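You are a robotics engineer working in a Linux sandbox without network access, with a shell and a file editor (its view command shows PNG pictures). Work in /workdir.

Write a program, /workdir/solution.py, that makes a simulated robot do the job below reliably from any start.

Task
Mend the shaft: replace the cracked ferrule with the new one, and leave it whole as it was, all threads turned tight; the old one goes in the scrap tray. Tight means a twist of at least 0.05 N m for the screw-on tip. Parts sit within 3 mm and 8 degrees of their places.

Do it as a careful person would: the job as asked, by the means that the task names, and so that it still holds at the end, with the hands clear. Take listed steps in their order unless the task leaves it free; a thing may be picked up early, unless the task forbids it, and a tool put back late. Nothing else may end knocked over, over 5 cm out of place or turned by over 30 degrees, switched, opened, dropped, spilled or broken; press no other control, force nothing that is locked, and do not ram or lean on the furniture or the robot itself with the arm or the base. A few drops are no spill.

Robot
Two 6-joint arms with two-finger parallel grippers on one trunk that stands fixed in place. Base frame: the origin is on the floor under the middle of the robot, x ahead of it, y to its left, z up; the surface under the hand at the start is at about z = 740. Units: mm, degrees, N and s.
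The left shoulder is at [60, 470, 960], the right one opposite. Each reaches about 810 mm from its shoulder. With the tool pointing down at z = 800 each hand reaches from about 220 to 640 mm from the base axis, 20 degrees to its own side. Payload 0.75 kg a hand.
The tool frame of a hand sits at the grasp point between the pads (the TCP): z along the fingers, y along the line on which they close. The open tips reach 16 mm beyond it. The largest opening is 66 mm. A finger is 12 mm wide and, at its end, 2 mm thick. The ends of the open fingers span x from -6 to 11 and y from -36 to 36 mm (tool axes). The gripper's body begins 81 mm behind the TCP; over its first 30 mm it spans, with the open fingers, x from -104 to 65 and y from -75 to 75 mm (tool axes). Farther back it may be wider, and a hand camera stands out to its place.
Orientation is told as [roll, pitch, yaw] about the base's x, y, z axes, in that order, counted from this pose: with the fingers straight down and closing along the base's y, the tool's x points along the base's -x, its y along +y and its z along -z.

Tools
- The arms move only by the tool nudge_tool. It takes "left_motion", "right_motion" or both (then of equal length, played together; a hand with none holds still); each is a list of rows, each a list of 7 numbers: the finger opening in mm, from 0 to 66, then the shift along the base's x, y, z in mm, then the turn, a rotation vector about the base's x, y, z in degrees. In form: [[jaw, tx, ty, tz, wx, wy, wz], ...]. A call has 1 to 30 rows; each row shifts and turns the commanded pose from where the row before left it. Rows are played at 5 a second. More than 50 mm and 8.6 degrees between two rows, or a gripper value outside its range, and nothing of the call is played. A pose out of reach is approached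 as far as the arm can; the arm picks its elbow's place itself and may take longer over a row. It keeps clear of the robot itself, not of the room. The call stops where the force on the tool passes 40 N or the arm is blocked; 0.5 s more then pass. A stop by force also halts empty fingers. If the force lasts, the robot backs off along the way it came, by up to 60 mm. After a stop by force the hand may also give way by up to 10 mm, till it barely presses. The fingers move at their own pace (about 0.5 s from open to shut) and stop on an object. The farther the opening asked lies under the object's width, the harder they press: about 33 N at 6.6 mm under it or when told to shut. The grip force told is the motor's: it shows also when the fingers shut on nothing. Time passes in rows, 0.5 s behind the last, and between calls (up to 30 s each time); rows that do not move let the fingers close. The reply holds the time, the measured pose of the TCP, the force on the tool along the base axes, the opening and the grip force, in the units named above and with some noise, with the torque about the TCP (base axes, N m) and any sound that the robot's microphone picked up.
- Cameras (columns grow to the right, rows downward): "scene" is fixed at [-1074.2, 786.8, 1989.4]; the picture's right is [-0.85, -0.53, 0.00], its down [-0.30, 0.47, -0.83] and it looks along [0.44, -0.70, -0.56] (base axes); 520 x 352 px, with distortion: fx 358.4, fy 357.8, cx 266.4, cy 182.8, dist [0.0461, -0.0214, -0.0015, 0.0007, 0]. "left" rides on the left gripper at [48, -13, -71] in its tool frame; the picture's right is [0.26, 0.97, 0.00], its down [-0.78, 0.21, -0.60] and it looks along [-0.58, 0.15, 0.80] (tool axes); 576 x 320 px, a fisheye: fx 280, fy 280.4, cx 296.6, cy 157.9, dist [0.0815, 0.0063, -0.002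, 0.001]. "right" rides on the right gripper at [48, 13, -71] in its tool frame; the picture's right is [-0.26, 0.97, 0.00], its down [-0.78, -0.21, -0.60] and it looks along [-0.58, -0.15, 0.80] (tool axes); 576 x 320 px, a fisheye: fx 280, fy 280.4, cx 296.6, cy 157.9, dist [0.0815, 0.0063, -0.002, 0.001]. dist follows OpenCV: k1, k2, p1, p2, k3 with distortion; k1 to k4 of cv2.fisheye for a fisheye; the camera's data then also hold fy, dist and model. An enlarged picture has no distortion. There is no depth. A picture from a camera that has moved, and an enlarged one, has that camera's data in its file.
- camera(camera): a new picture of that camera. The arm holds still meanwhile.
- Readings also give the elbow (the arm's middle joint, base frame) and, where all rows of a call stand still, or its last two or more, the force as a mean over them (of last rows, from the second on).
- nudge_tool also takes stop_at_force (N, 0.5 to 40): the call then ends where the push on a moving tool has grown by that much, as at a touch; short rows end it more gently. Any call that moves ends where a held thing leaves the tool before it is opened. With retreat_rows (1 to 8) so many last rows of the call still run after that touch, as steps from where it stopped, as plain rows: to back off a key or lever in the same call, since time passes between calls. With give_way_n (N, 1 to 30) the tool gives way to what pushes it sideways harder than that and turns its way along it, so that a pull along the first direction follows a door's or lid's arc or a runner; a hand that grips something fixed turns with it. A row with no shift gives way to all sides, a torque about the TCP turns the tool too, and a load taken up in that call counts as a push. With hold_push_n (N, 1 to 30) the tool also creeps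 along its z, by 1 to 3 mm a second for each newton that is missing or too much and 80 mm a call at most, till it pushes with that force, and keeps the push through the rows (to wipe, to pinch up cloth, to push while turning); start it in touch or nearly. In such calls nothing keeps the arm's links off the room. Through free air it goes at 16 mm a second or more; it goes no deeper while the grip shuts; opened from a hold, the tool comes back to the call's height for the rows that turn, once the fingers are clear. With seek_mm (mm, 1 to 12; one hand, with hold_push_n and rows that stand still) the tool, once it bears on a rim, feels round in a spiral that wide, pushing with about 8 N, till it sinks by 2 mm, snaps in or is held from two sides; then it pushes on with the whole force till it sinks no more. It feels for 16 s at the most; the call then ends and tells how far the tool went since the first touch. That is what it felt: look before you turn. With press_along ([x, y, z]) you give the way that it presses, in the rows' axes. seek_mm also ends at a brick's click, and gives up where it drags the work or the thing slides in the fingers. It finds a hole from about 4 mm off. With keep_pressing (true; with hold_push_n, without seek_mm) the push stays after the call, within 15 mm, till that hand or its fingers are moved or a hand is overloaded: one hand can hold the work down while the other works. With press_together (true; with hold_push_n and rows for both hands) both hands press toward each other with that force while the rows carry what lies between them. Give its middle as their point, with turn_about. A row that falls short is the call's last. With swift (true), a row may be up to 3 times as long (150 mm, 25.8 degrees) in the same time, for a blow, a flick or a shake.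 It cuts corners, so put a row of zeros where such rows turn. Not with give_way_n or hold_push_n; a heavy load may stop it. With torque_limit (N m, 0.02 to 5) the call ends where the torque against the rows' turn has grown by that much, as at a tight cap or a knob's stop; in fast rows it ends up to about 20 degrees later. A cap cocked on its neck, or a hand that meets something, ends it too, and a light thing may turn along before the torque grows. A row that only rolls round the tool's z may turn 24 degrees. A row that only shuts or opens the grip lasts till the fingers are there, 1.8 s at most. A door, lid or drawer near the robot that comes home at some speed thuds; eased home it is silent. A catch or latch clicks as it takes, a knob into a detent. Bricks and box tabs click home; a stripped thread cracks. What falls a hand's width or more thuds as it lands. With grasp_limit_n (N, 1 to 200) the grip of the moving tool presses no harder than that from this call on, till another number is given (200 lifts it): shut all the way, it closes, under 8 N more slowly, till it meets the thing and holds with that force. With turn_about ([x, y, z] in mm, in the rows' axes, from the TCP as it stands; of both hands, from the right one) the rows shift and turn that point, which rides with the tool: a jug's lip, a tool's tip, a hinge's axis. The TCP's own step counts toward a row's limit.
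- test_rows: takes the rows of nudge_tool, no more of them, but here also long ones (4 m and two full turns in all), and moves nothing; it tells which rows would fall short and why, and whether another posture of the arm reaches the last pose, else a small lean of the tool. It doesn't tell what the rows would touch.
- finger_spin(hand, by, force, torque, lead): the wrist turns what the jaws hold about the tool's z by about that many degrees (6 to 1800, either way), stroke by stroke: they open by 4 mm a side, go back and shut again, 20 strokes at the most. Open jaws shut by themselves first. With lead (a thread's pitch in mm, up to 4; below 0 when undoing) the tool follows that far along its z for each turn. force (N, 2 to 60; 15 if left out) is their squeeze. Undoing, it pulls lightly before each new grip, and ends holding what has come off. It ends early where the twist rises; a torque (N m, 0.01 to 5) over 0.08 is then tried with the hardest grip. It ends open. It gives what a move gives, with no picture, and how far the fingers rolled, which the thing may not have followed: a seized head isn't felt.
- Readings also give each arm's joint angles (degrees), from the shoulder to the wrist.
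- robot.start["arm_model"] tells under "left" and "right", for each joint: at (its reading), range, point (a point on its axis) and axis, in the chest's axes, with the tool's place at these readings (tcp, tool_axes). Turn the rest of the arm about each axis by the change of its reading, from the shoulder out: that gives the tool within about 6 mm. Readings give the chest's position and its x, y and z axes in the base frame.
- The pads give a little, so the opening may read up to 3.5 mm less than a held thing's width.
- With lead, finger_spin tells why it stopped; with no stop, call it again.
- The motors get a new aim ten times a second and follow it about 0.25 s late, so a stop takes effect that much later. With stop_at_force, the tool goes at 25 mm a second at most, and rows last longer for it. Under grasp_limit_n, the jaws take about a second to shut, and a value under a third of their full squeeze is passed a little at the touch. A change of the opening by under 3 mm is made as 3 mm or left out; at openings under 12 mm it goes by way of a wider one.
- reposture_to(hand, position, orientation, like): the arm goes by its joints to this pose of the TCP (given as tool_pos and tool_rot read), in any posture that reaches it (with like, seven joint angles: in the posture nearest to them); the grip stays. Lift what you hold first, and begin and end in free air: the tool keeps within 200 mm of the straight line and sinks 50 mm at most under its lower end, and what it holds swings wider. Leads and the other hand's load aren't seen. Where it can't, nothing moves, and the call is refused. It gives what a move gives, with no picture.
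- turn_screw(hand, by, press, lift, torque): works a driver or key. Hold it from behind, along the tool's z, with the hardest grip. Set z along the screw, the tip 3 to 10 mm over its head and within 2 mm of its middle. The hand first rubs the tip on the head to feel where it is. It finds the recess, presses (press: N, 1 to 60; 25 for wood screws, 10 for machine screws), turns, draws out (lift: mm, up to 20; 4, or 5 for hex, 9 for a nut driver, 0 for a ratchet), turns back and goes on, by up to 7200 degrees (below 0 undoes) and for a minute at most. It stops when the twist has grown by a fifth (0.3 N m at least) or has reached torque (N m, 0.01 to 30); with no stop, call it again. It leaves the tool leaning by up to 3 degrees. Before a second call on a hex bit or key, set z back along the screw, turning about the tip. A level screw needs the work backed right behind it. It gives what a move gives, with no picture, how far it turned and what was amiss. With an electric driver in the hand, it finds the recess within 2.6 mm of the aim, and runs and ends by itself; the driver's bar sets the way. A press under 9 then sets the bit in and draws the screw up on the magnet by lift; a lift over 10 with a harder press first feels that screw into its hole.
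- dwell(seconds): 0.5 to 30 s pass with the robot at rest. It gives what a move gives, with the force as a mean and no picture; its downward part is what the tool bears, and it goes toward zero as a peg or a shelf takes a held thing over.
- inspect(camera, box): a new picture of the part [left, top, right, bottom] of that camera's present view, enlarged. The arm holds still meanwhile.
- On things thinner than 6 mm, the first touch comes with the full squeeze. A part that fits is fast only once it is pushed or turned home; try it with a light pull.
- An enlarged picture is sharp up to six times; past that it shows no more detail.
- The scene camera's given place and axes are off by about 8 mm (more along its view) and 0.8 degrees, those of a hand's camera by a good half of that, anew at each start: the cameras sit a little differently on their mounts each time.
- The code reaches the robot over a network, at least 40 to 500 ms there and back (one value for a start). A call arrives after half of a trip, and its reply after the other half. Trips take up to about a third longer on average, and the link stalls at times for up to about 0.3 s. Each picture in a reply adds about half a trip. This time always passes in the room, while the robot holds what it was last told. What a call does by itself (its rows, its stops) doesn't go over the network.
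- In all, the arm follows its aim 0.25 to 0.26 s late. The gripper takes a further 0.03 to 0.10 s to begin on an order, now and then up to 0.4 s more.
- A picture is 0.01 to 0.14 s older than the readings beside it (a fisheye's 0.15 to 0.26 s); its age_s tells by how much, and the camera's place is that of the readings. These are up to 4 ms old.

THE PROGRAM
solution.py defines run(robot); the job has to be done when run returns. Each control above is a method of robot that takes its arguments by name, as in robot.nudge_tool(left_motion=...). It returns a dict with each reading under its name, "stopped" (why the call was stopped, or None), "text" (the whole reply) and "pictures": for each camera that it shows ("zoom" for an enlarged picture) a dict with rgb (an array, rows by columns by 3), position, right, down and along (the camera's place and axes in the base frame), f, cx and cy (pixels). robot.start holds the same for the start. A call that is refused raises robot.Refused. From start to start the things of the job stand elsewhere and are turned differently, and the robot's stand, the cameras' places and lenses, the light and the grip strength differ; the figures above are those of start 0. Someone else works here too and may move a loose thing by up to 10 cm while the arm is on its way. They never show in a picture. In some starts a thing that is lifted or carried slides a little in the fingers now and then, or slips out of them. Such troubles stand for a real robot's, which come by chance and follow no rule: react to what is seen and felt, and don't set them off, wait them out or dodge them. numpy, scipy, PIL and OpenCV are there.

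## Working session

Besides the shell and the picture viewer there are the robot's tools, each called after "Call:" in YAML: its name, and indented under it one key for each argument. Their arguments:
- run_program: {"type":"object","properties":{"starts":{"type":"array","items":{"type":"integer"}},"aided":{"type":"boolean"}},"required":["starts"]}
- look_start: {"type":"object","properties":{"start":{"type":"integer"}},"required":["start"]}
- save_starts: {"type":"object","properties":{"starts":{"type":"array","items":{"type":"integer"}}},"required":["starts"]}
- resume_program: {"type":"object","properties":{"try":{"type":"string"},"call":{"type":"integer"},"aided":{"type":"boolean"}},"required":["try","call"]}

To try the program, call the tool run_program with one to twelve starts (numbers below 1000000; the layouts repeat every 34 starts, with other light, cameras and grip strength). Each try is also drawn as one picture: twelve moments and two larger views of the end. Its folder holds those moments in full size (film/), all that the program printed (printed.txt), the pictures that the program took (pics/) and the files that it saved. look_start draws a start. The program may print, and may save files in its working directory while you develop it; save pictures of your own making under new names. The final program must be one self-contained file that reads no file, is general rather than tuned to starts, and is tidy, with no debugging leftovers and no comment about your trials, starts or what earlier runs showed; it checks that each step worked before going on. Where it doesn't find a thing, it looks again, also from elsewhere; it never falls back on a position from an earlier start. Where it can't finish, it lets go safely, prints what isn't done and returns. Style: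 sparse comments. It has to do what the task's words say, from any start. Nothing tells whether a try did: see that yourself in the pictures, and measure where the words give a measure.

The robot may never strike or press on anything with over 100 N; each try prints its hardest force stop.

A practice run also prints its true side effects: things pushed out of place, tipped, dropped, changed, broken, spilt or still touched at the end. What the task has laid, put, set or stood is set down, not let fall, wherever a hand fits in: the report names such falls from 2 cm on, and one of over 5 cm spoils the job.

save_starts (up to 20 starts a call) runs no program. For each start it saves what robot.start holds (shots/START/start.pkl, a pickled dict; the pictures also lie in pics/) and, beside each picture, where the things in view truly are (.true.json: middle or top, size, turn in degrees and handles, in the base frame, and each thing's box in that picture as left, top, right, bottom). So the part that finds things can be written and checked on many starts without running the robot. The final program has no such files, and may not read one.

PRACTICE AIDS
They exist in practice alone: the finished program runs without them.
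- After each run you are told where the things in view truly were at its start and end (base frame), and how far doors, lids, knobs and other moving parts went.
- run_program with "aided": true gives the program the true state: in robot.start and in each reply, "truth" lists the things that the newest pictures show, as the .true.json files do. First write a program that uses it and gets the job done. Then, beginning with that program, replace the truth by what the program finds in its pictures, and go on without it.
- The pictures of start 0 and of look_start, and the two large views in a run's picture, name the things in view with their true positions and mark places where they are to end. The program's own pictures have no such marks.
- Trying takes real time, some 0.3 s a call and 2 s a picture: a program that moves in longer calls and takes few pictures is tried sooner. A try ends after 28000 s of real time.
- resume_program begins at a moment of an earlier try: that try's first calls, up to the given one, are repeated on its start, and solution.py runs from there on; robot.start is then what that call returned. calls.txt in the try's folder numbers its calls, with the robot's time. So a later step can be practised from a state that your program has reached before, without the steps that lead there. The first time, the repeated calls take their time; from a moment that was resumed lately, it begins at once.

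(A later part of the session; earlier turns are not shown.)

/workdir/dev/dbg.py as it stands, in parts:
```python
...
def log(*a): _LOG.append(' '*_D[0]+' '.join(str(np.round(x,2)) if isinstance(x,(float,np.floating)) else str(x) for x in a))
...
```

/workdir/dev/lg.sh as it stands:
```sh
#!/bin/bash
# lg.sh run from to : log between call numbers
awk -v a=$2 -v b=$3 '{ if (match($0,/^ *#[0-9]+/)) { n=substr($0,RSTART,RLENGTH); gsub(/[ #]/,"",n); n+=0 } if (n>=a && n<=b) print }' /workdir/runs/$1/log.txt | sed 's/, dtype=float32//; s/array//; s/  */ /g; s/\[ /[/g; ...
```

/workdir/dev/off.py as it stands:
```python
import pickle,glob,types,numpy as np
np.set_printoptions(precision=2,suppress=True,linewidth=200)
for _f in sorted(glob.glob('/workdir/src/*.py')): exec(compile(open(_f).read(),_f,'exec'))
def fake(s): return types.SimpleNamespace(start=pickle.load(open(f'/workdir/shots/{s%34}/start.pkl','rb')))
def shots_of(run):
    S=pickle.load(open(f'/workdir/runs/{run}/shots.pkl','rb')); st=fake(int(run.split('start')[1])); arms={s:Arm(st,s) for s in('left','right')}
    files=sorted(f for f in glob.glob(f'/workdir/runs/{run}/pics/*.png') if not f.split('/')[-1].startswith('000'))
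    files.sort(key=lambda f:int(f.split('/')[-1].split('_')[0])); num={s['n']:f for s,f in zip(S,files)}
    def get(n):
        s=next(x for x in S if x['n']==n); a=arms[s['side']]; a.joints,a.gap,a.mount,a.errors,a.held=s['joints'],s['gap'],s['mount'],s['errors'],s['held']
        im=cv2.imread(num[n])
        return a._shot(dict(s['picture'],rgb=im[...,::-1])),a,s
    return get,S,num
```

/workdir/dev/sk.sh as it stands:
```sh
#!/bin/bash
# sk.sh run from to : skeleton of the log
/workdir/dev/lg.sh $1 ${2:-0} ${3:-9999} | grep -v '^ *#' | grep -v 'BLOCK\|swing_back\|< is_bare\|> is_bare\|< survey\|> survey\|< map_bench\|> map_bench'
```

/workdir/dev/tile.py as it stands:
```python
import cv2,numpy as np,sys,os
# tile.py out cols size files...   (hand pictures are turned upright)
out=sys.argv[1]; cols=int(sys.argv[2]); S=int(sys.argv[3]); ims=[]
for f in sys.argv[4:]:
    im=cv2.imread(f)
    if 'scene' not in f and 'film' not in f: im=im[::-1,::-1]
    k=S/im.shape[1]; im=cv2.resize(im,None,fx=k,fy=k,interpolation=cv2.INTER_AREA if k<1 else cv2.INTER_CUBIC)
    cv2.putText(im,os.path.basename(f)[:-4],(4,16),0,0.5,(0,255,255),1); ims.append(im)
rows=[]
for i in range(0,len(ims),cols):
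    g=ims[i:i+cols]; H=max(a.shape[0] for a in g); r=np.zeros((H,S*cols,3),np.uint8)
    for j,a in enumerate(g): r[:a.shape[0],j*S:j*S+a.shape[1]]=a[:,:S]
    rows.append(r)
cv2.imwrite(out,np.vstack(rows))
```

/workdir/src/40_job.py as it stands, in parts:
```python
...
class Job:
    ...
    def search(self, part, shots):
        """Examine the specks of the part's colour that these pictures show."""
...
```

Call:
run_program:
  starts: [0,6,11,19,33,2,7,17]
  aided: true

```text
start 0: the program ran to its end; ended at 985 s after 553 calls; force stops 0; side effects: none; picture: runs/028_start0/film.png
truly, at the start (base frame, mm): new ferrule middle [288.0, 162.0, 759.0], turned 49.0 degrees; brass collar middle [428.0, 5.0, 844.0], turned -90.0 degrees; screw-on tip middle [428.0, 5.0, 854.0], turned -90.0 degrees; cracked ferrule middle [428.0, 5.0, 830.0], turned -90.0 degrees; scrap top [363.0, -125.0, 744.0], turned -48.0 degrees; tip parts board middle [322.0, 110.0, 747.0], turned -99.0 degrees; scrap tray middle [363.0, -125.0, 752.0], turned -48.0 degrees; ferrule leaflet middle [628.0, 43.0, 873.0], turned -85.0 degrees; green tip tin middle [388.0, 400.0, 749.0], turned -90.0 degrees
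truly, at the end (base frame, mm): new ferrule middle [428.0, 5.0, 830.0], turned 153.0 degrees; brass collar middle [428.0, 5.0, 844.0], turned -92.0 degrees; screw-on tip middle [428.0, 5.0, 854.0], turned -56.0 degrees; cracked ferrule middle [364.0, -133.0, 754.0], turned -90.0 degrees; scrap top [363.0, -125.0, 744.0], turned -48.0 degrees; card box right front ear middle [311.0, 502.0, 741.0], turned to -0.0 degrees (shut 90.0, open 0.0); green tip tin middle [388.0, 400.0, 749.0], turned -90.0 degrees; card box right side middle [402.0, 502.0, 741.0], turned to 0.0 degrees (shut 90.0, open 0.0); card box wall top middle [288.0, 610.0, 741.0], turned to -0.0 degrees (shut 90.0, open 0.0); card box inner wall middle [264.0, 610.0, 741.0], turned to 0.0 degrees (shut 90.0, open 0.0); card box front wall middle [313.0, 610.0, 741.0], turned to -0.0 degrees (shut 90.0, open 0.0); card box middle [402.0, 610.0, 741.0], turned -90.0 degrees; card box right back ear middle [489.0, 502.0, 741.0], turned to 0.0 degrees (shut 90.0, open 0.0); card box back wall middle [490.0, 610.0, 741.0], turned to -0.0 degrees (shut 90.0, open 0.0); scrap tray middle [363.0, -125.0, 752.0], turned -48.0 degrees; card box right lid wing middle [575.0, 512.0, 741.0], turned to 0.0 degrees (shut 90.0, open 0.0)
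truly, parts that move: card box right front ear turns from 90 (shut) to 0 (open) degrees: -0 at the start, -0 to -0 on the way, -0 at the end; card box right side turns from 90 (shut) to 0 (open) degrees: 0 at the start, 0 to 0 on the way, 0 at the end; card box right back ear turns from 90 (shut) to 0 (open) degrees: 0 at the start, 0 to 0 on the way, 0 at the end; card box right lid wing turns from 90 (shut) to 0 (open) degrees: 0 at the start, 0 to 0 on the way, 0 at the end; card box wall top turns from 90 (shut) to 0 (open) degrees: -0 at the start, -0 to -0 on the way, -0 at the end; card box front wall turns from 90 (shut) to 0 (open) degrees: -0 at the start, -0 to -0 on the way, -0 at the end; card box inner wall turns from 90 (shut) to 0 (open) degrees: 0 at the start, 0 to 0 on the way, 0 at the end; card box back wall turns from 90 (shut) to 0 (open) degrees: -0 at the start, -0 to -0 on the way, -0 at the end
#323 trouble: the fingers missed the tip
The shaft is mended and the cracked ferrule is in the scrap tray.
calls 553 sim 985.2 cpu 31

start 6: the program ran to its end; ended at 659 s after 428 calls; force stops 0; side effects: none; picture: runs/028_start6/film.png
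truly, at the start (base frame, mm): new ferrule middle [374.0, 100.0, 750.0], turned 44.0 degrees; screw-on tip middle [428.0, 105.0, 854.0], turned -90.0 degrees; cracked ferrule middle [428.0, 105.0, 830.0], turned -90.0 degrees; scrap top [343.0, -21.0, 744.0], turned -83.0 degrees; tip parts board middle [354.0, 242.0, 747.0], turned -90.0 degrees; scrap tray middle [343.0, -21.0, 752.0], turned -83.0 degrees; ferrule leaflet middle [687.0, 118.0, 873.0], turned -106.0 degrees; green tip tin middle [388.0, 500.0, 749.0], turned -90.0 degrees
truly, at the end (base frame, mm): new ferrule middle [428.0, 105.0, 830.0], turned -1.0 degrees; brass collar middle [428.0, 105.0, 844.0], turned -75.0 degrees; screw-on tip middle [428.0, 105.0, 854.0], turned 123.0 degrees; cracked ferrule middle [346.0, -26.0, 754.0], turned -40.0 degrees; scrap top [343.0, -22.0, 744.0], turned -83.0 degrees; green tip tin middle [388.0, 500.0, 749.0], turned -90.0 degrees; tip parts board middle [354.0, 242.0, 747.0], turned -90.0 degrees; card box right front ear middle [311.0, 602.0, 741.0], turned to -0.0 degrees (shut 90.0, open 0.0); card box right side middle [402.0, 602.0, 741.0], turned to 0.0 degrees (shut 90.0, open 0.0); card box right back ear middle [489.0, 602.0, 741.0], turned to 0.0 degrees (shut 90.0, open 0.0)
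truly, parts that move: card box right back ear turns from 90 (shut) to 0 (open) degrees: 0 at the start, 0 to 0 on the way, 0 at the end; card box right side turns from 90 (shut) to 0 (open) degrees: 0 at the start, 0 to 0 on the way, 0 at the end; card box right front ear turns from 90 (shut) to 0 (open) degrees: -0 at the start, -0 to -0 on the way, -0 at the end; card box right lid wing turns from 90 (shut) to 0 (open) degrees: 0 at the start, 0 to 0 on the way, 0 at the end; card box inner wall turns from 90 (shut) to 0 (open) degrees: 0 at the start, 0 to 0 on the way, 0 at the end
#103 trouble: the tip slipped out of the fingers
The shaft is mended and the cracked ferrule is in the scrap tray.
calls 428 sim 658.5 cpu 27

start 11: the program ran to its end; ended at 653 s after 375 calls; force stops 0; side effects: none; picture: runs/028_start11/film.png
truly, at the start (base frame, mm): new ferrule middle [397.0, 203.0, 746.0], turned 90.0 degrees; brass collar middle [378.0, -45.0, 844.0], turned -90.0 degrees; screw-on tip middle [378.0, -45.0, 854.0], turned -90.0 degrees; cracked ferrule middle [378.0, -45.0, 830.0], turned -90.0 degrees; scrap top [362.0, -182.0, 744.0], turned 112.0 degrees; scrap tray middle [362.0, -182.0, 752.0], turned 112.0 degrees; tip parts board middle [376.0, 113.0, 747.0], turned -90.0 degrees; green tip tin middle [338.0, 350.0, 749.0], turned -90.0 degrees; ferrule leaflet middle [629.0, -39.0, 873.0], turned -88.0 degrees
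truly, at the end (base frame, mm): new ferrule middle [397.0, 203.0, 746.0], turned 90.0 degrees; brass collar middle [270.0, -18.0, 744.0], turned -90.0 degrees; screw-on tip middle [273.0, -74.0, 746.0], turned 29.0 degrees; cracked ferrule middle [363.0, -183.0, 754.0], turned -120.0 degrees; scrap top [362.0, -182.0, 744.0], turned 112.0 degrees; green tip tin middle [338.0, 350.0, 749.0], turned -90.0 degrees; card box right lid wing middle [525.0, 462.0, 741.0], turned to 0.0 degrees (shut 90.0, open 0.0); scrap tray middle [362.0, -182.0, 752.0], turned 112.0 degrees; card box left side middle [352.0, 668.0, 741.0], turned to 0.0 degrees (shut 90.0, open 0.0); card box lid middle [523.0, 560.0, 741.0], turned to -0.0 degrees (shut 90.0, open 0.0); tip parts board middle [376.0, 113.0, 747.0], turned -90.0 degrees
truly, parts that move: card box right side turns from 90 (shut) to 0 (open) degrees: 0 at the start, 0 to 0 on the way, 0 at the end; card box right front ear turns from 90 (shut) to 0 (open) degrees: -0 at the start, -0 to -0 on the way, -0 at the end; card box right back ear turns from 90 (shut) to 0 (open) degrees: 0 at the start, 0 to 0 on the way, 0 at the end; card box front wall turns from 90 (shut) to 0 (open) degrees: -0 at the start, -0 to -0 on the way, -0 at the end; card box wall top turns from 90 (shut) to 0 (open) degrees: -0 at the start, -0 to -0 on the way, -0 at the end; card box inner wall turns from 90 (shut) to 0 (open) degrees: 0 at the start, 0 to 0 on the way, 0 at the end; card box back wall turns from 90 (shut) to 0 (open) degrees: -0 at the start, -0 to -0 on the way, -0 at the end; card box right lid wing turns from 90 (shut) to 0 (open) degrees: 0 at the start, 0 to 0 on the way, 0 at the end
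#204 trouble: the shaft was not found
#238 trouble: the shaft was not found
#272 trouble: the shaft was not found
#306 trouble: the shaft was not found
#340 trouble: the shaft was not found
#373 trouble: the shaft was not found
Stopped: the shaft was not found. Not done: fit the new ferrule, fit the collar, screw the tip on tight, check the scrap tray.
calls 375 sim 653.4 cpu 79

start 19: the program ran to its end; ended at 687 s after 433 calls; force stops 0; side effects: none; picture: runs/028_start19/film.png
truly, at the start (base frame, mm): new ferrule middle [306.0, 59.0, 750.0], turned -54.0 degrees; brass collar middle [478.0, 105.0, 844.0], turned -90.0 degrees; screw-on tip middle [478.0, 105.0, 854.0], turned -90.0 degrees; cracked ferrule middle [478.0, 105.0, 830.0], turned -90.0 degrees; scrap top [559.0, 50.0, 744.0], turned -93.0 degrees; tip parts board middle [443.0, 244.0, 747.0], turned -80.0 degrees; green tip tin middle [438.0, 500.0, 749.0], turned -90.0 degrees; scrap tray middle [559.0, 50.0, 752.0], turned -93.0 degrees
truly, at the end (base frame, mm): new ferrule middle [478.0, 105.0, 830.0], turned -40.0 degrees; brass collar middle [478.0, 104.0, 844.0], turned -76.0 degrees; screw-on tip middle [478.0, 105.0, 854.0], turned 123.0 degrees; cracked ferrule middle [568.0, 44.0, 754.0], turned -116.0 degrees; scrap top [559.0, 50.0, 744.0], turned -93.0 degrees; green tip tin middle [438.0, 500.0, 749.0], turned -90.0 degrees; card box right front ear middle [361.0, 602.0, 741.0], turned to -0.0 degrees (shut 90.0, open 0.0); tip parts board middle [443.0, 244.0, 747.0], turned -80.0 degrees; card box right side middle [452.0, 602.0, 741.0], turned to 0.0 degrees (shut 90.0, open 0.0); card box inner wall middle [314.0, 710.0, 741.0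], turned to 0.0 degrees (shut 90.0, open 0.0); card box wall top middle [338.0, 710.0, 741.0], turned to -0.0 degrees (shut 90.0, open 0.0); card box front wall middle [363.0, 710.0, 741.0], turned to -0.0 degrees (shut 90.0, open 0.0); card box right back ear middle [539.0, 602.0, 741.0], turned to 0.0 degrees (shut 90.0, open 0.0)
truly, parts that move: card box right front ear turns from 90 (shut) to 0 (open) degrees: -0 at the start, -0 to -0 on the way, -0 at the end; card box right side turns from 90 (shut) to 0 (open) degrees: 0 at the start, 0 to 0 on the way, 0 at the end; card box inner wall turns from 90 (shut) to 0 (open) degrees: 0 at the start, 0 to 0 on the way, 0 at the end; card box wall top turns from 90 (shut) to 0 (open) degrees: -0 at the start, -0 to -0 on the way, -0 at the end; card box front wall turns from 90 (shut) to 0 (open) degrees: -0 at the start, -0 to -0 on the way, -0 at the end; card box right back ear turns from 90 (shut) to 0 (open) degrees: 0 at the start, 0 to 0 on the way, 0 at the end
#200 trouble: the new ferrule is no longer where it was
The shaft is mended and the cracked ferrule is in the scrap tray.
calls 433 sim 686.9 cpu 28

start 33: the program ran to its end; ended at 915 s after 504 calls; force stops 0; side effects: none; picture: runs/028_start33/film.png
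truly, at the start (base frame, mm): new ferrule middle [432.0, 77.0, 759.0], turned -54.0 degrees; screw-on tip middle [428.0, -45.0, 854.0], turned -90.0 degrees; cracked ferrule middle [428.0, -45.0, 830.0], turned -90.0 degrees; scrap top [338.0, -47.0, 744.0], turned -165.0 degrees; tip parts board middle [388.0, 127.0, 747.0], turned -96.0 degrees; scrap tray middle [338.0, -47.0, 752.0], turned -165.0 degrees; green tip tin middle [388.0, 350.0, 749.0], turned -90.0 degrees; ferrule leaflet middle [701.0, -12.0, 873.0], turned -83.0 degrees; card box right front ear middle [311.0, 452.0, 741.0], turned to -0.0 degrees (shut 90.0, open 0.0); card box right side middle [401.0, 452.0, 741.0], turned to 0.0 degrees (shut 90.0, open 0.0)
truly, at the end (base frame, mm): new ferrule middle [428.0, -45.0, 830.0], turned -74.0 degrees; brass collar middle [428.0, -45.0, 844.0], turned -93.0 degrees; screw-on tip middle [428.0, -45.0, 854.0], turned -94.0 degrees; cracked ferrule middle [339.0, -45.0, 754.0], turned -75.0 degrees; scrap top [338.0, -47.0, 744.0], turned -165.0 degrees; card box right front ear middle [311.0, 452.0, 741.0], turned to -0.0 degrees (shut 90.0, open 0.0); green tip tin middle [388.0, 350.0, 749.0], turned -90.0 degrees; card box right side middle [401.0, 452.0, 741.0], turned to 0.0 degrees (shut 90.0, open 0.0); card box inner wall middle [264.0, 560.0, 741.0], turned to 0.0 degrees (shut 90.0, open 0.0); card box wall top middle [288.0, 560.0, 741.0], turned to -0.0 degrees (shut 90.0, open 0.0); card box front wall middle [313.0, 560.0, 741.0], turned to -0.0 degrees (shut 90.0, open 0.0); card box middle [402.0, 560.0, 741.0], turned -90.0 degrees; card box right back ear middle [489.0, 452.0, 741.0], turned to 0.0 degrees (shut 90.0,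 open 0.0); card box left front ear middle [311.0, 668.0, 741.0], turned to -0.0 degrees (shut 90.0, open 0.0); card box back wall middle [490.0, 560.0, 741.0], turned to -0.0 degrees (shut 90.0, open 0.0); card box left side middle [402.0, 668.0, 741.0], turned to 0.0 degrees (shut 90.0, open 0.0)
truly, parts that move: card box right front ear turns from 90 (shut) to 0 (open) degrees: -0 at the start, -0 to -0 on the way, -0 at the end; card box right side turns from 90 (shut) to 0 (open) degrees: 0 at the start, 0 to 0 on the way, 0 at the end; card box right back ear turns from 90 (shut) to 0 (open) degrees: 0 at the start, 0 to 0 on the way, 0 at the end; card box wall top turns from 90 (shut) to 0 (open) degrees: -0 at the start, -0 to -0 on the way, -0 at the end; card box inner wall turns from 90 (shut) to 0 (open) degrees: 0 at the start, 0 to 0 on the way, 0 at the end; card box front wall turns from 90 (shut) to 0 (open) degrees: -0 at the start, -0 to -0 on the way, -0 at the end; card box left front ear turns from 90 (shut) to 0 (open) degrees: -0 at the start, -0 to -0 on the way, -0 at the end; card box back wall turns from 90 (shut) to 0 (open) degrees: -0 at the start, -0 to -0 on the way, -0 at the end
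The shaft is mended and the cracked ferrule is in the scrap tray.
calls 504 sim 914.5 cpu 28

start 2: the program ran to its end; ended at 1013 s after 535 calls; force stops 0; side effects: none; picture: runs/028_start2/film.png
truly, at the start (base frame, mm): new ferrule middle [455.0, 48.0, 750.0], turned -82.0 degrees; brass collar middle [378.0, -45.0, 844.0], turned -90.0 degrees; screw-on tip middle [378.0, -45.0, 854.0], turned -90.0 degrees; cracked ferrule middle [378.0, -45.0, 830.0], turned -90.0 degrees; scrap top [328.0, -203.0, 744.0], turned -116.0 degrees; tip parts board middle [261.0, 88.0, 747.0], turned -73.0 degrees; scrap tray middle [328.0, -203.0, 752.0], turned -116.0 degrees; green tip tin middle [338.0, 350.0, 749.0], turned -90.0 degrees; ferrule leaflet middle [610.0, -53.0, 873.0], turned -83.0 degrees; card box right side middle [351.0, 452.0, 741.0], turned to 0.0 degrees (shut 90.0, open 0.0); card box right front ear middle [261.0, 452.0, 741.0], turned to -0.0 degrees (shut 90.0, open 0.0); card box right back ear middle [439.0, 452.0, 741.0], turned to 0.0 degrees (shut 90.0, open 0.0)
truly, at the end (base frame, mm): new ferrule middle [378.0, -45.0, 830.0], turned -109.0 degrees; brass collar middle [272.0, -57.0, 744.0], turned -75.0 degrees; screw-on tip middle [427.0, -144.0, 746.0], turned 29.0 degrees; cracked ferrule middle [330.0, -208.0, 754.0], turned -10.0 degrees; scrap top [328.0, -203.0, 744.0], turned -116.0 degrees; tip parts board middle [261.0, 88.0, 747.0], turned -73.0 degrees; scrap tray middle [328.0, -203.0, 752.0], turned -116.0 degrees; tip press leaflet middle [698.0, -553.0, 1253.0], turned -90.0 degrees; ferrule leaflet middle [610.0, -53.0, 873.0], turned -83.0 degrees; green tip tin middle [338.0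, 350.0, 749.0], turned -90.0 degrees
truly, parts that move: card box right side turns from 90 (shut) to 0 (open) degrees: 0 at the start, 0 to 0 on the way, 0 at the end; card box right front ear turns from 90 (shut) to 0 (open) degrees: -0 at the start, -0 to -0 on the way, -0 at the end; card box right back ear turns from 90 (shut) to 0 (open) degrees: 0 at the start, 0 to 0 on the way, 0 at the end; card box front wall turns from 90 (shut) to 0 (open) degrees: -0 at the start, -0 to -0 on the way, -0 at the end; card box wall top turns from 90 (shut) to 0 (open) degrees: -0 at the start, -0 to -0 on the way, -0 at the end; card box inner wall turns from 90 (shut) to 0 (open) degrees: 0 at the start, 0 to 0 on the way, 0 at the end; card box back wall turns from 90 (shut) to 0 (open) degrees: -0 at the start, -0 to -0 on the way, -0 at the end; card box left front ear turns from 90 (shut) to 0 (open) degrees: -0 at the start, -0 to -0 on the way, -0 at the end
#362 trouble: the collar was not found
#524 trouble: the hand does not come to rest at the collar
Stopped: it found no way there; nothing moved. Not done: fit the collar, screw the tip on tight, check the scrap tray.
calls 531 sim 1012.8 cpu 52

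start 7: the program ran to its end; ended at 566 s after 372 calls; force stops 0; side effects: none; picture: runs/028_start7/film.png
truly, at the start (base frame, mm): screw-on tip middle [428.0, 155.0, 854.0], turned -90.0 degrees; cracked ferrule middle [428.0, 155.0, 830.0], turned -90.0 degrees; scrap top [483.0, -3.0, 744.0], turned -108.0 degrees; scrap tray middle [483.0, -3.0, 752.0], turned -108.0 degrees; tip parts board middle [462.0, 321.0, 747.0], turned -77.0 degrees
truly, at the end (base frame, mm): new ferrule middle [428.0, 155.0, 830.0], turned 171.0 degrees; brass collar middle [428.0, 155.0, 844.0], turned -104.0 degrees; screw-on tip middle [428.0, 155.0, 854.0], turned 122.0 degrees; cracked ferrule middle [487.0, -8.0, 754.0], turned -149.0 degrees; scrap top [483.0, -3.0, 744.0], turned -108.0 degrees; green tip tin middle [388.0, 550.0, 749.0], turned -90.0 degrees; tip parts board middle [462.0, 321.0, 747.0], turned -77.0 degrees; card box right side middle [401.0, 652.0, 741.0], turned to 0.0 degrees (shut 90.0, open 0.0)
truly, parts that move: card box right side turns from 90 (shut) to 0 (open) degrees: 0 at the start, 0 to 0 on the way, 0 at the end
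The shaft is mended and the cracked ferrule is in the scrap tray.
calls 372 sim 566.1 cpu 23

start 17: the program ran to its end; ended at 770 s after 482 calls; force stops 0; side effects: none; picture: runs/028_start17/film.png
truly, at the start (base frame, mm): new ferrule middle [337.0, 195.0, 750.0], turned 20.0 degrees; scrap top [314.0, -171.0, 744.0], turned -72.0 degrees; tip parts board middle [347.0, 114.0, 747.0], turned -80.0 degrees; scrap tray middle [314.0, -171.0, 752.0], turned -72.0 degrees; green tip tin middle [388.0, 350.0, 749.0], turned -90.0 degrees; ferrule leaflet middle [622.0, 27.0, 873.0], turned -98.0 degrees; card box right front ear middle [311.0, 452.0, 741.0], turned to -0.0 degrees (shut 90.0, open 0.0); card box right side middle [401.0, 452.0, 741.0], turned to 0.0 degrees (shut 90.0, open 0.0)
truly, at the end (base frame, mm): new ferrule middle [428.0, -45.0, 830.0], turned 77.0 degrees; brass collar middle [428.0, -45.0, 844.0], turned -91.0 degrees; screw-on tip middle [428.0, -45.0, 854.0], turned -21.0 degrees; cracked ferrule middle [316.0, -174.0, 754.0], turned -105.0 degrees; scrap top [314.0, -171.0, 744.0], turned -72.0 degrees; card box right side middle [401.0, 452.0, 741.0], turned to 0.0 degrees (shut 90.0, open 0.0); card box middle [402.0, 560.0, 741.0], turned -90.0 degrees; card box right back ear middle [489.0, 452.0, 741.0], turned to 0.0 degrees (shut 90.0, open 0.0); card box back wall middle [490.0, 560.0, 741.0], turned to -0.0 degrees (shut 90.0, open 0.0); scrap tray middle [314.0, -171.0, 752.0], turned -72.0 degrees; card box right lid wing middle [575.0, 462.0, 741.0], turned to 0.0 degrees (shut 90.0, open 0.0); card box lid middle [573.0, 560.0, 741.0], turned to -0.0 degrees (shut 90.0, open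 0.0)
truly, parts that move: card box right front ear turns from 90 (shut) to 0 (open) degrees: -0 at the start, -0 to -0 on the way, -0 at the end; card box right side turns from 90 (shut) to 0 (open) degrees: 0 at the start, 0 to 0 on the way, 0 at the end; card box right back ear turns from 90 (shut) to 0 (open) degrees: 0 at the start, 0 to 0 on the way, 0 at the end; card box wall top turns from 90 (shut) to 0 (open) degrees: -0 at the start, -0 to -0 on the way, -0 at the end; card box inner wall turns from 90 (shut) to 0 (open) degrees: 0 at the start, 0 to 0 on the way, 0 at the end; card box front wall turns from 90 (shut) to 0 (open) degrees: -0 at the start, -0 to -0 on the way, -0 at the end; card box left front ear turns from 90 (shut) to 0 (open) degrees: -0 at the start, -0 to -0 on the way, -0 at the end; card box back wall turns from 90 (shut) to 0 (open) degrees: -0 at the start, -0 to -0 on the way, -0 at the end
#224 trouble: the new ferrule is no longer where it was
The shaft is mended and the cracked ferrule is in the scrap tray.
calls 482 sim 769.6 cpu 33
```

```bash
cd /workdir; cat > dev/tight.py <<'E'
import sys,re
for r in sys.argv[1:]:
    L=open(r+'/log.txt').read(); i=L.rfind('> screw_on')
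    if i<0: continue
    out=[]
    for l in L[i:].split('\n'):
        m=re.search(r'RESIST (\S+)',l)
        if m: out.append('%d'%round(100*float(m.group(1))))
        m=re.search(r'LIFT #\d+ tip (\S+)(?:.*yaw (\S+))?',l)
        if m: out.append('[%s %s]'%(m.group(1),(m.group(2) or '').replace('.0','')))
    print(r[5:],' '.join(out[-int(45):]))
E
python3 dev/tight.py runs/028_*; dev/sk.sh 028_start11 168 204 | cut -c1-150;  dev/lg.sh 028_start11 168 204 | grep BLOCK; dev/lg.sh 028_start0 305 324 | cut -c1-130
```

```text
028_start0 [1.15 -143] 2 -4 -2 -2 -6 2 [0.87 97] -3 0 5 2 -4 0 [0.62 -24] -2 -3 -2 0 0 -1 [0.37 -145] 0 -2 -1 -3 -2 -1 [0.14 95] 1 -1 -1 -2 0 5 [-0.07 -25] 5 12 8 6 5 8 13 14 [-0.45 -56]
028_start17 -1 0 2 2 0 0 -1 2 1 -1 1 1 [0.89 138] 0 -4 -1 3 -1 0 -1 3 1 -1 -1 1 [0.32 -99] -2 -4 1 4 2 1 2 1 2 3 4 -1 [-0.0 25] 3 13 11 15 12 [-0.31 -21]
028_start19 2 [4.06 20] 2 [3.45 140] 1 [2.95 -100] 1 [2.44 20] 3 [1.86 140] 0 [1.34 -100] 2 -1 3 0 0 -2 0 0 0 0 2 1 [0.8 27] 4 -3 1 0 1 4 1 2 2 0 4 -2 [0.26 152] 6 9 12 12 8 9 [-0.14 123]
028_start33 -3 [1.26 168] -2 -1 -2 1 -5 5 [1.03 48] 2 -6 1 -2 -4 7 [0.73 -72] -1 -1 -3 0 3 -2 0 [0.4 167] -4 -3 0 -2 -2 -1 [0.19 48] -2 -1 1 -3 -1 8 [-0.12 -72] 4 5 9 13 11 10 [-0.16 -94]
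028_start6 2 [3.86 22] 0 [3.31 143] 2 [2.76 -98] 0 [2.22 23] -1 [1.69 144] 3 [1.15 -96] 1 2 4 3 0 0 -1 4 2 -1 0 1 [0.56 30] -2 1 2 -1 1 3 2 0 7 1 3 -1 0 [0.19 156] 7 14 10 9 11 [-0.18 123]
028_start7 [4.29 -100] -3 [3.79 21] 2 [3.2 142] 0 [2.68 -98] 4 [2.22 23] 3 [1.63 144] 4 [1.09 -95] -1 2 -4 2 -1 3 2 -5 1 1 -2 1 [0.56 30] 1 2 3 2 4 6 1 0 3 1 1 5 [0.09 155] 8 7 10 13 13 [-0.53 122]
 MAP tray (([369.5, -183.]), 'ERR [1.77 -1.69 -12.] tilt 0 yaw 112.0', -68) [539.67 -42.81]
 > locate cracked ferrule
 > examine cracked ferrule [369.98 -182.41 754.84]
 FIND #180 cracked ferrule 0.84 [369.7 -181.14 753.42] tilt 0.0 col1 cr1 ERR [0.97 1.17 -0.58] tilt 0 yaw -120.0
 < examine True
> fit new ferrule
 > fetch new ferrule [384.72 -44.43 820.] ..
 > locate new ferrule
 > examine new ferrule [404.68 203.02 746.36]
 FIND #182 new ferrule 0.88 [405. 203. 746.28] tilt 90.0 col1 cr0 ERR [-0.52 -0.44 0.28] tilt 90 yaw 90.0
 < examine True
 > park new ferrule
 > learn
 MOUNT True [54.78 -14.03 -75.52 -31.26 -23.86 71.74]
 MOUNT True [54.81 -14.16 -75.45 -31.33 -23.84 71.67]
 MOUNT True [54.79 -14.31 -75.4 -31.4 -23.78 71.65]
 MOUNT True [54.8 -14.41 -75.41 -31.44 -23.76 71.62]
 MOUNT True [54.76 -14.51 -75.34 -31.49 -23.71 71.61]
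 TROUBLE the shaft was not found
> recover new ferrule
 BLOCK #188 wide 0.28 [17.12 -48.17 -6.71 -4.21 1.46 -1.99]
 BLOCK #192 wide 0.32 [15.64 -37.3 26.24 -2.83 -8.63 -0.46]
 BLOCK #196 wide 0.2 [12.94 5.01 21.62 -4.57 5.12 -5.22]
 BLOCK #200 wide 0.23 [9.61 -43.52 11.06 0.95 2.3 1.92]
 BLOCK #204 wide 0.27 [-4.15 -0.22 18.71 -3.88 5.28 -5.8]
 #305 546s l [3.31 -3.52 104.] y-45 l14.3 F [-0.8 1.1 3.3] M [0.08, 0.02, 0.01] g 12.2 17.8 
 #306 548s l [3.42 -3.55 103.89] y-45 l14.4 F [-2.3 2.9 7.1] M [0.11, 0.08, -0.01] g 12.2 17.8 
 < lower -0.07
 #307 550s l [3.43 -3.55 103.99] y-45 l14.4 F [-0.16 0.25 1.01] M [0.05, 0.02, 0.01] g 23.1 0.0 
 #308 552s l [3.85 -3.36 127.18] y-45 l14.4 F [0. 0. -1.7] M [-0.08, -0.05, 0.0] g 23.1 0.0 
 > check_shaft collar
 #309 553s l [3.96 -2.9 153.98] y-45 l14.5 F [-0.5 0.2 -1.6] M [-0.05, -0.09, -0.02] g 23.1 0.1 
 #310 556s l [3.05 14.51 155.65] y-52 l29.5 F [2.83 -3.26 -0.52] M [0.04, 0.08, -0.01] g 50.2 0.1 
 #311 557s l [4.51 14.04 147.38] y-52 l30.0 F [0.8 0. 1.1] M [0.09, 0.02, 0.0] g 50.2 0.0 
 BLOCK #312 0.93 [0.17 0.06 0.58 0.03 0.05 -0.1]
 LIFT #312 collar -0.36 sup 0.78 col1 cr0 ERR [0. 1. -0.36] tilt 0 yaw -90.0
 < check_shaft -0.36
> fit tip
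 > fetch tip [426.73 0.14 848.] ..
 > locate tip
 > examine tip [430.38 107.73 746.36]
 #313 559s l [-0.68 129.97 153.26] y-44 l4.3 F [-2.2 2.45 -0.28] M [-0.11, -0.05, 0.02] g 50.2 0.0 
 FIND #314 tip 0.9 [432.58 106.27 745.41] tilt 0.0 col1 cr0 ERR [-1.54 0.15 -0.59] tilt 0 yaw -135.0
 < examine True
 > pick tip [431.81 107.03 760.29]
 #315 562s l [5.47 108.04 155.41] y-45 l17.9 F [2.87 -2.46 -0.81] M [0.1, 0.06, 0.0] g 39.6 0.1 
 #316 564s l [5.3 106.11 61.05] y-45 l18.2 F [1. -0.3 1.7] M [0.08, 0.02, 0.0] g 39.6 0.1 
 > see_loose tip
 FIND #317 tip 0.78 [432.98 106.29 744.64] tilt 0.0 col1 cr0 ERR [-1.14 0.17 -1.36] tilt 0 yaw -135.0
 #318 566s l [6.88 104.55 23.43] y-45 l18.0 F [-1.1 2. 1.1] M [0.08, 0.06, -0.03] g 39.6 0.1 
 > see_loose tip
 FIND #319 tip 0.81 [433.22 105.73 745.4] tilt 0.0 col1 cr0 ERR [-0.9 -0.38 -0.6] tilt 0 yaw -135.0
 #320 567s l [9.07 103.89 21.45] y-45 l18.1 F [-2.23 2.2 0.86] M [-0.01, 0.0, 0.05] g 27.4 0.1 
 #321 568s l [8.89 103.89 7.86] y-45 l17.8 F [-1.8 1.8 1.1] M [0.03, 0.1, 0.05] g 27.4 0.1 
 #322 570s l [8.73 102.68 5.26] y-45 l18.0 F [-2.2 1. 2.] M [0.07, 0.05, -0.02] g 27.4 0.0 
 #323 571s l [9.62 101.82 5.67] y-45 l18.3 F [-1.78 1.5 1.03] M [0.04, 0.09, 0.0] g 0.0 21.6 
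 TROUBLE the fingers missed the tip
> recover tip
 #324 572s l [9.26 101.25 5.65] y-45 l18.3 F [-2.29 1.61 0.96] M [-0.03, -0.11, -0.05] g 23.1 0.0 
```

```bash
cd /workdir; dev/sk.sh 028_start2 215 600 | grep -v "MAP\|examine\|LIFT" | awk '!/FIND.*collar 0\.[0-4]/' | cut -c1-130 | head -40; dev/lg.sh 028_start2 503 531 | grep '#' | awk 'NR%3==1' | cut -c1-130
```

```text
 > lower [370.68 -49.99 879.98] 1.5 5.5
 > lower [370.68 -49.99 845.98] 1.5 2
 < lower 0.59
 > check_shaft new ferrule
 < check_shaft -0.07
> fit collar
 > fetch collar [372.53 -48. 840.] ..
 > locate collar
 FIND #231 collar 0.73 [266.92 -56.74 742.39] tilt 0.0 col0 cr0 ERR [0.67 0.36 -1.61] tilt 0 yaw -75.0
 > search collar ..
 FIND #251 collar 0.76 [266.75 -56.55 742.19] tilt 0.0 col0 cr0 ERR [0.51 0.56 -1.81] tilt 0 yaw -75.0
 FIND #264 collar 0.58 [417.83 -150.38 748.48] tilt 0.0 col0 cr0 ERR [151.59 -93.28 4.48] tilt 0 yaw -75.0
 < search False
 > search collar ..
 FIND #302 collar 0.73 [266.85 -56.52 742.06] tilt 0.0 col0 cr0 ERR [0.61 0.58 -1.94] tilt 0 yaw -75.0
 < search False
 > learn
 MOUNT True [52.69 -14.79 -81.3 -31.24 -23.83 71.83]
 MOUNT True [52.83 -14.83 -81.19 -31.31 -23.91 71.75]
 > search collar ..
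 FIND #357 collar 0.62 [190.89 123.16 752.86] tilt 90.0 col0 cr0 ERR [-75.35 180.26 8.86] tilt 0 yaw -75.0 stale
 FIND #359 collar 0.52 [216.65 11.72 748.63] tilt 90.0 col0 cr0 ERR [-49.6 68.82 4.63] tilt 0 yaw -75.0 stale
 FIND #362 collar 0.75 [266.93 -56.91 741.15] tilt 0.0 col0 cr0 ERR [0.69 0.2 -2.85] tilt 0 yaw -75.0
 < search False
 TROUBLE the collar was not found
> recover collar
 > check_shaft collar
> fit collar
 > fetch collar [372.53 -48. 840.] ..
 > locate collar
 > search collar ..
 FIND #393 collar 0.81 [266.53 -56.12 741.39] tilt 0.0 col0 cr0 ERR [0.29 0.98 -2.61] tilt 0 yaw -75.0
 FIND #397 collar 0.58 [417.2 -149.18 747.85] tilt 0.0 col0 cr0 ERR [150.95 -92.08 3.85] tilt 0 yaw -75.0
 FIND #399 collar 0.58 [318.1 -209.59 756.92] tilt 0.0 col0 cr1 ERR [51.86 -152.49 12.92] tilt 0 yaw -75.0
 < search False
 > search collar ..
 FIND #439 collar 0.75 [266.7 -56.16 741.23] tilt 0.0 col0 cr0 ERR [0.45 0.94 -2.77] tilt 0 yaw -75.0
 < search False
 > search collar ..
 FIND #488 collar 0.65 [190.84 123.24 752.93] tilt 90.0 col0 cr0 ERR [-75.4 180.35 8.93] tilt 0 yaw -75.0 stale
 #503 874s r [-91.48 -198.79 161.74] y24 l7.2 F [0.4 0.3 1.4] M [-0.08, 0.07, -0.01] g 25.6 0.1 
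 #506 890s r [-91.31 -154.24 114.17] y29 l9.4 F [2.2 -13. 6.] M [1.85, 0.35, -0.66] g 25.6 0.1 
 #509 910s r [-90.65 -151.6 113.82] y28 l10.1 F [3.2 -12.7 4.9] M [1.83, 0.48, -0.65] g 25.6 0.0 
 #512 929s r [-89.09 -135.35 127.24] y30 l13.5 F [2.4 -15.3 18.7] M [2.43, -0.35, -0.75] g 25.6 0.2 right hand out of reach, appro
 #515 948s r [-89.95 -124.82 128.69] y31 l15.4 F [2.5 -17. 21.] M [2.76, -0.47, -0.84] g 25.6 0.0 
 #518 966s r [-89.46 -114.37 129.3] y32 l17.4 F [2. -19.6 24.2] M [3.23, -0.59, -0.87] g 25.6 0.0 
 #521 984s r [-96.38 -104.46 129.94] y34 l18.5 F [2. -20.9 26.1] M [3.11, -0.48, -0.97] g 25.6 0.1 
 #524 1002s r [-101.21 -94.48 128.29] y37 l19.8 F [2.6 -20.7 27.9] M [2.66, -0.77, -0.89] g 25.6 0.1 
 #527 1006s r [-105.54 -161.24 279.85] y24 l18.9 F [0.38 0.42 -1.43] M [0.05, -0.06, -0.03] g 22.6 0.1 
 #530 1009s r [-105.45 -161.34 280.55] y24 l19.0 F [0.15 0.42 -1.17] M [0.07, -0.03, 0.0] g 22.6 0.0 
```

```bash
cd /workdir; dev/lg.sh 028_start2 491 507 | cut -c1-200; grep -h "#512\|#528" runs/028_start2/log.txt | cut -c100-330; python3 dev/tile.py view/m.png 5 260 runs/028_start2/v231_find.jpg runs/028_start2/v488_find.jpg runs/028_start0/v319_find.jpg $(ls runs/028_start0/v33*_find.jpg | head -1) runs/028_start11/v188_block.jpg; dev/sk.sh 028_start0 324 345 | grep "FIND\|HOLD\|HELD"
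```

```text
 #491 837s l [-105.05 12.96 143.12] y-74 l-3.3 F [3.1 -5.9 -0.5] M [0.07, 0.03, -0.02] g 49.9 0.0 
 FIND #492 collar 0.72 [266.57 -57.45 740.98] tilt 0.0 col1 cr0 ERR [0.32 -0.35 -3.02] tilt 0 yaw -75.0
 < examine True
 < search True
 #493 839s l [-104.34 3.81 162.98] y-78 l-8.1 F [-0.3 2.7 0.5] M [-0.06, -0.02, 0.02] g 49.9 0.1 
 #494 840s l [-104.34 3.79 162.99] y-78 l-8.1 F [-0.1 2. 0.3] M [-0.06, -0.06, -0.01] g 49.9 0.0 left hand out of reach, approached as far as the arm can: row 1 (row 1: the arm is stretched; short by 
 > pick collar [266.92 -56.84 757.02]
 #495 843s r [-96.89 -107.52 197.01] y43 l9.0 F [-1.8 -6.9 2.5] M [0.34, 0.04, -0.06] g 40.2 0.7 right hand out of reach, approached as far as the arm can: row 14 (row 14: the arm would meet the other
 #496 846s r [-86.53 -138.79 153.31] y35 l9.3 F [1.2 -8.9 7.9] M [1.39, -0.24, -0.26] g 40.0 0.0 right hand out of reach, approached as far as the arm can: row 12 (row 12: the arm would meet the other
 > see_loose collar
 FIND #497 collar 0.74 [264.77 -55.41 739.74] tilt 0.0 col1 cr0 ERR [-1.47 1.69 -4.26] tilt 0 yaw -75.0
 #498 850s r [-90.05 -153.45 134.54] y32 l9.3 F [0. -5.9 9.5] M [1.03, -0.09, -0.23] g 40.0 0.2 right hand out of reach, approached as far as the arm can: row 15 (row 15: the arm would meet the other 
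 > see_loose collar
 FIND #499 collar 0.73 [264.28 -55.13 739.89] tilt 0.0 col1 cr0 ERR [-1.96 1.97 -4.11] tilt 0 yaw -75.0
 #500 857s r [-85.77 -236.27 201.76] y18 l6.4 F [0. -0.4 1.3] M [-0.05, 0.08, 0.02] g 25.6 0.1 
 #501 864s r [-97.14 -170.15 139.7] y31 l7.4 F [-1. -0.9 1.1] M [-0.04, 0.07, 0.03] g 25.6 0.1 
 #502 867s r [-90.36 -158.7 126.36] y30 l8.1 F [0.82 -8.83 3.88] M [1.08, 0.16, -0.36] g 25.6 0.0 
 #503 874s r [-91.48 -198.79 161.74] y24 l7.2 F [0.4 0.3 1.4] M [-0.08, 0.07, -0.01] g 25.6 0.1 
 #504 877s r [-94.87 -156.54 116.31] y31 l8.0 F [0.9 -5.7 1.] M [0.54, 0.43, -0.26] g 25.6 0.1 
 #505 884s r [-98.82 -152.69 110.71] y31 l8.3 F [1.6 -5.2 -0.6] M [0.5, 0.5, -0.26] g 25.6 0.2 
 #506 890s r [-91.31 -154.24 114.17] y29 l9.4 F [2.2 -13. 6.] M [1.85, 0.35, -0.66] g 25.6 0.1 
 #507 897s r [-91.48 -153.42 116.04] y29 l9.4 F [1.6 -13.7 4.8] M [1.84, 0.29, -0.67] g 25.6 0.0 right hand out of reach, approached as far as the arm can: row 28 (row 28: the arm would meet the other
5.6 0.2 right hand out of reach, approached as far as the arm can: row 28 (row 28: the arm would meet the other arm; short by 4.0 mm and 1.0 degrees)
 0.0 
 FIND #334 tip 0.06 [435.15 88.51 750.43] tilt 90.0 col0 cr0 ERR [-50.82 21.59 4.43] tilt 0 yaw -98.0
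```

View /workdir/view/m.png

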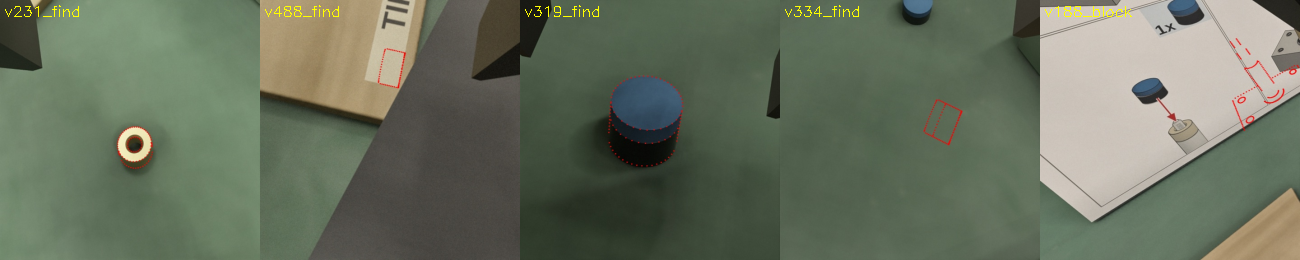

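```bash
cd /workdir; grep -h "#494" runs/028_start2/log.txt | cut -c100-330; grep -c "out of reach" runs/028_*/log.txt;  grep -h "out of reach" runs/028_*/log.txt | grep -v "other arm" | sed 's/  */ /g; s/F .*g / /; s/out of reach, approached as far as the arm can//' | cut -c1-200 | head -20; python3 - <<'E'
exec(open('/workdir/dev/off.py').read())
g,S,num=shots_of('028_start2')
for n in (486,488,490,492): print(n,g(n)[1].joints,g(n)[1].errors)
print(fake(0).start['arm_model']['left']['range'])
E
```

```text
9 0.0 left hand out of reach, approached as far as the arm can: row 1 (row 1: the arm is stretched; short by 19.0 mm and 7.0 degrees)
runs/028_start0/log.txt:0
runs/028_start11/log.txt:0
runs/028_start17/log.txt:0
runs/028_start19/log.txt:0
runs/028_start2/log.txt:9
runs/028_start33/log.txt:0
runs/028_start6/log.txt:0
runs/028_start7/log.txt:0
 #343 577s l [-267.83 402.73 160.59] y43 l37.5  49.9 0.1 left hand : row 29 (row 29: the arm would meet the robot's body; short by 7.0 mm and 2.0 degrees)
 #477 812s l [-265.4 407.33 154.99] y43 l36.5  49.9 0.1 left hand : row 25 (row 25: the arm would meet the robot's body; short by 8.0 mm and 3.0 degrees)
 #478 813s l [-263.19 408.34 154.93] y42 l36.1  49.9 0.0 left hand : row 3 (row 3: the arm would meet the robot's body; short by 5.0 mm and 2.0 degrees)
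 #494 840s l [-104.34 3.79 162.99] y-78 l-8.1  49.9 0.0 left hand : row 1 (row 1: the arm is stretched; short by 19.0 mm and 7.0 degrees)Traceback (most recent call last):
  File "<stdin>", line 3, in <module>
  File "<string>", line 10, in get
StopIteration
```

```bash
cd /workdir; sed -n '319,324p' runs/028_start0/calls.txt; cat > solution.py <<'E'
import numpy as np
def run(robot):
    r=robot.camera(camera='left')
    print([t['centre'] for t in r['truth'] if 'screw-on' in t['name']])
    robot.nudge_tool(left_motion=[[30,0,0,25,0,0,0]]*6)
    r=robot.camera(camera='left')
    print([t['centre'] for t in r['truth'] if 'screw-on' in t['name']])
    r=robot.reposture_to(hand='left',position=[330,150,920],orientation=[0,0,0])
    p=np.array(r['left_tool_pos'])
    def ok(x,y,z,w=(0,0,0)):
        t=robot.test_rows(left_motion=[[30,0,float(y-p[1]),float(z-p[2]),*w],[30,float(x-p[0]),0,0,0,0,0]])['text']
        return 'body' not in t,t
    for y,z,w in((150,760,(0,0,0)),(0,760,(0,0,0)),(150,830,(0,0,0)),(150,911,(0,0,0)),(0,911,(0,0,0)),(150,760,(0,-40,0)),(150,760,(0,0,-90)),(400,911,(0,0,0))):
        lo,hi=60,330
        for _ in range(6):
            m=(lo+hi)/2; g,t=ok(m,y,z,w)
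            if g: hi=m
            else: lo=m
        print(y,z,w,round(hi))
    print(t[:200])
E
```

```text
319 565.6 s inspect
320 567.0 s nudge_tool
321 568.5 s nudge_tool
322 569.7 s nudge_tool
323 571.2 s nudge_tool
324 572.1 s nudge_tool
```

Call:
resume_program:
  try: "028_start0"
  call: 322
  aided: true

```text
start 0: the program ran to its end; ended at 576 s after 52 calls; force stops 0; side effects: none; picture: runs/029_start0/film.png
truly, at the start (base frame, mm): new ferrule middle [288.0, 162.0, 759.0], turned 49.0 degrees; brass collar middle [428.0, 5.0, 844.0], turned -90.0 degrees; screw-on tip middle [428.0, 5.0, 854.0], turned -90.0 degrees; cracked ferrule middle [428.0, 5.0, 830.0], turned -90.0 degrees; scrap top [363.0, -125.0, 744.0], turned -48.0 degrees; tip parts board middle [322.0, 110.0, 747.0], turned -99.0 degrees; scrap tray middle [363.0, -125.0, 752.0], turned -48.0 degrees; ferrule leaflet middle [628.0, 43.0, 873.0], turned -85.0 degrees; green tip tin middle [388.0, 400.0, 749.0], turned -90.0 degrees
truly, at the end (base frame, mm): new ferrule middle [428.0, 5.0, 830.0], turned 154.0 degrees; brass collar middle [428.0, 4.0, 844.0], turned -90.0 degrees; screw-on tip middle [487.0, 72.0, 746.0], turned -98.0 degrees; cracked ferrule middle [364.0, -133.0, 754.0], turned -90.0 degrees; scrap top [363.0, -125.0, 744.0], turned -48.0 degrees; tip parts board middle [322.0, 110.0, 747.0], turned -99.0 degrees; ferrule leaflet middle [628.0, 43.0, 873.0], turned -85.0 degrees; scrap tray middle [363.0, -125.0, 752.0], turned -48.0 degrees; card box right front ear middle [311.0, 502.0, 741.0], turned to -0.0 degrees (shut 90.0, open 0.0); card box right side middle [402.0, 502.0, 741.0], turned to 0.0 degrees (shut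 90.0, open 0.0); card box right back ear middle [489.0, 502.0, 741.0], turned to 0.0 degrees (shut 90.0, open 0.0)
truly, parts that move: card box right front ear turns from 90 (shut) to 0 (open) degrees: -0 at the start, -0 to -0 on the way, -0 at the end; card box right side turns from 90 (shut) to 0 (open) degrees: 0 at the start, 0 to 0 on the way, 0 at the end; card box right back ear turns from 90 (shut) to 0 (open) degrees: 0 at the start, 0 to 0 on the way, 0 at the end; card box right lid wing turns from 90 (shut) to 0 (open) degrees: 0 at the start, 0 to 0 on the way, 0 at the end; card box wall top turns from 90 (shut) to 0 (open) degrees: -0 at the start, -0 to -0 on the way, -0 at the end; card box front wall turns from 90 (shut) to 0 (open) degrees: -0 at the start, -0 to -0 on the way, -0 at the end; card box inner wall turns from 90 (shut) to 0 (open) degrees: 0 at the start, 0 to 0 on the way, 0 at the end
[[487.0, 72.0, 746.0]]
[[487.0, 72.0, 746.0]]
150 760 (0, 0, 0) 203
0 760 (0, 0, 0) 208
150 830 (0, 0, 0) 187
150 911 (0, 0, 0) 64
0 911 (0, 0, 0) 64
150 760 (0, -40, 0) 279
150 760 (0, 0, -90) 220
400 911 (0, 0, 0) 153
left hand would fall short: row 2 (row 2: the arm would meet the robot's body; short by 4.0 mm and 0.0 degrees; no clear posture reaches the last pose from here; it does with the tool turned by [11.0,
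```

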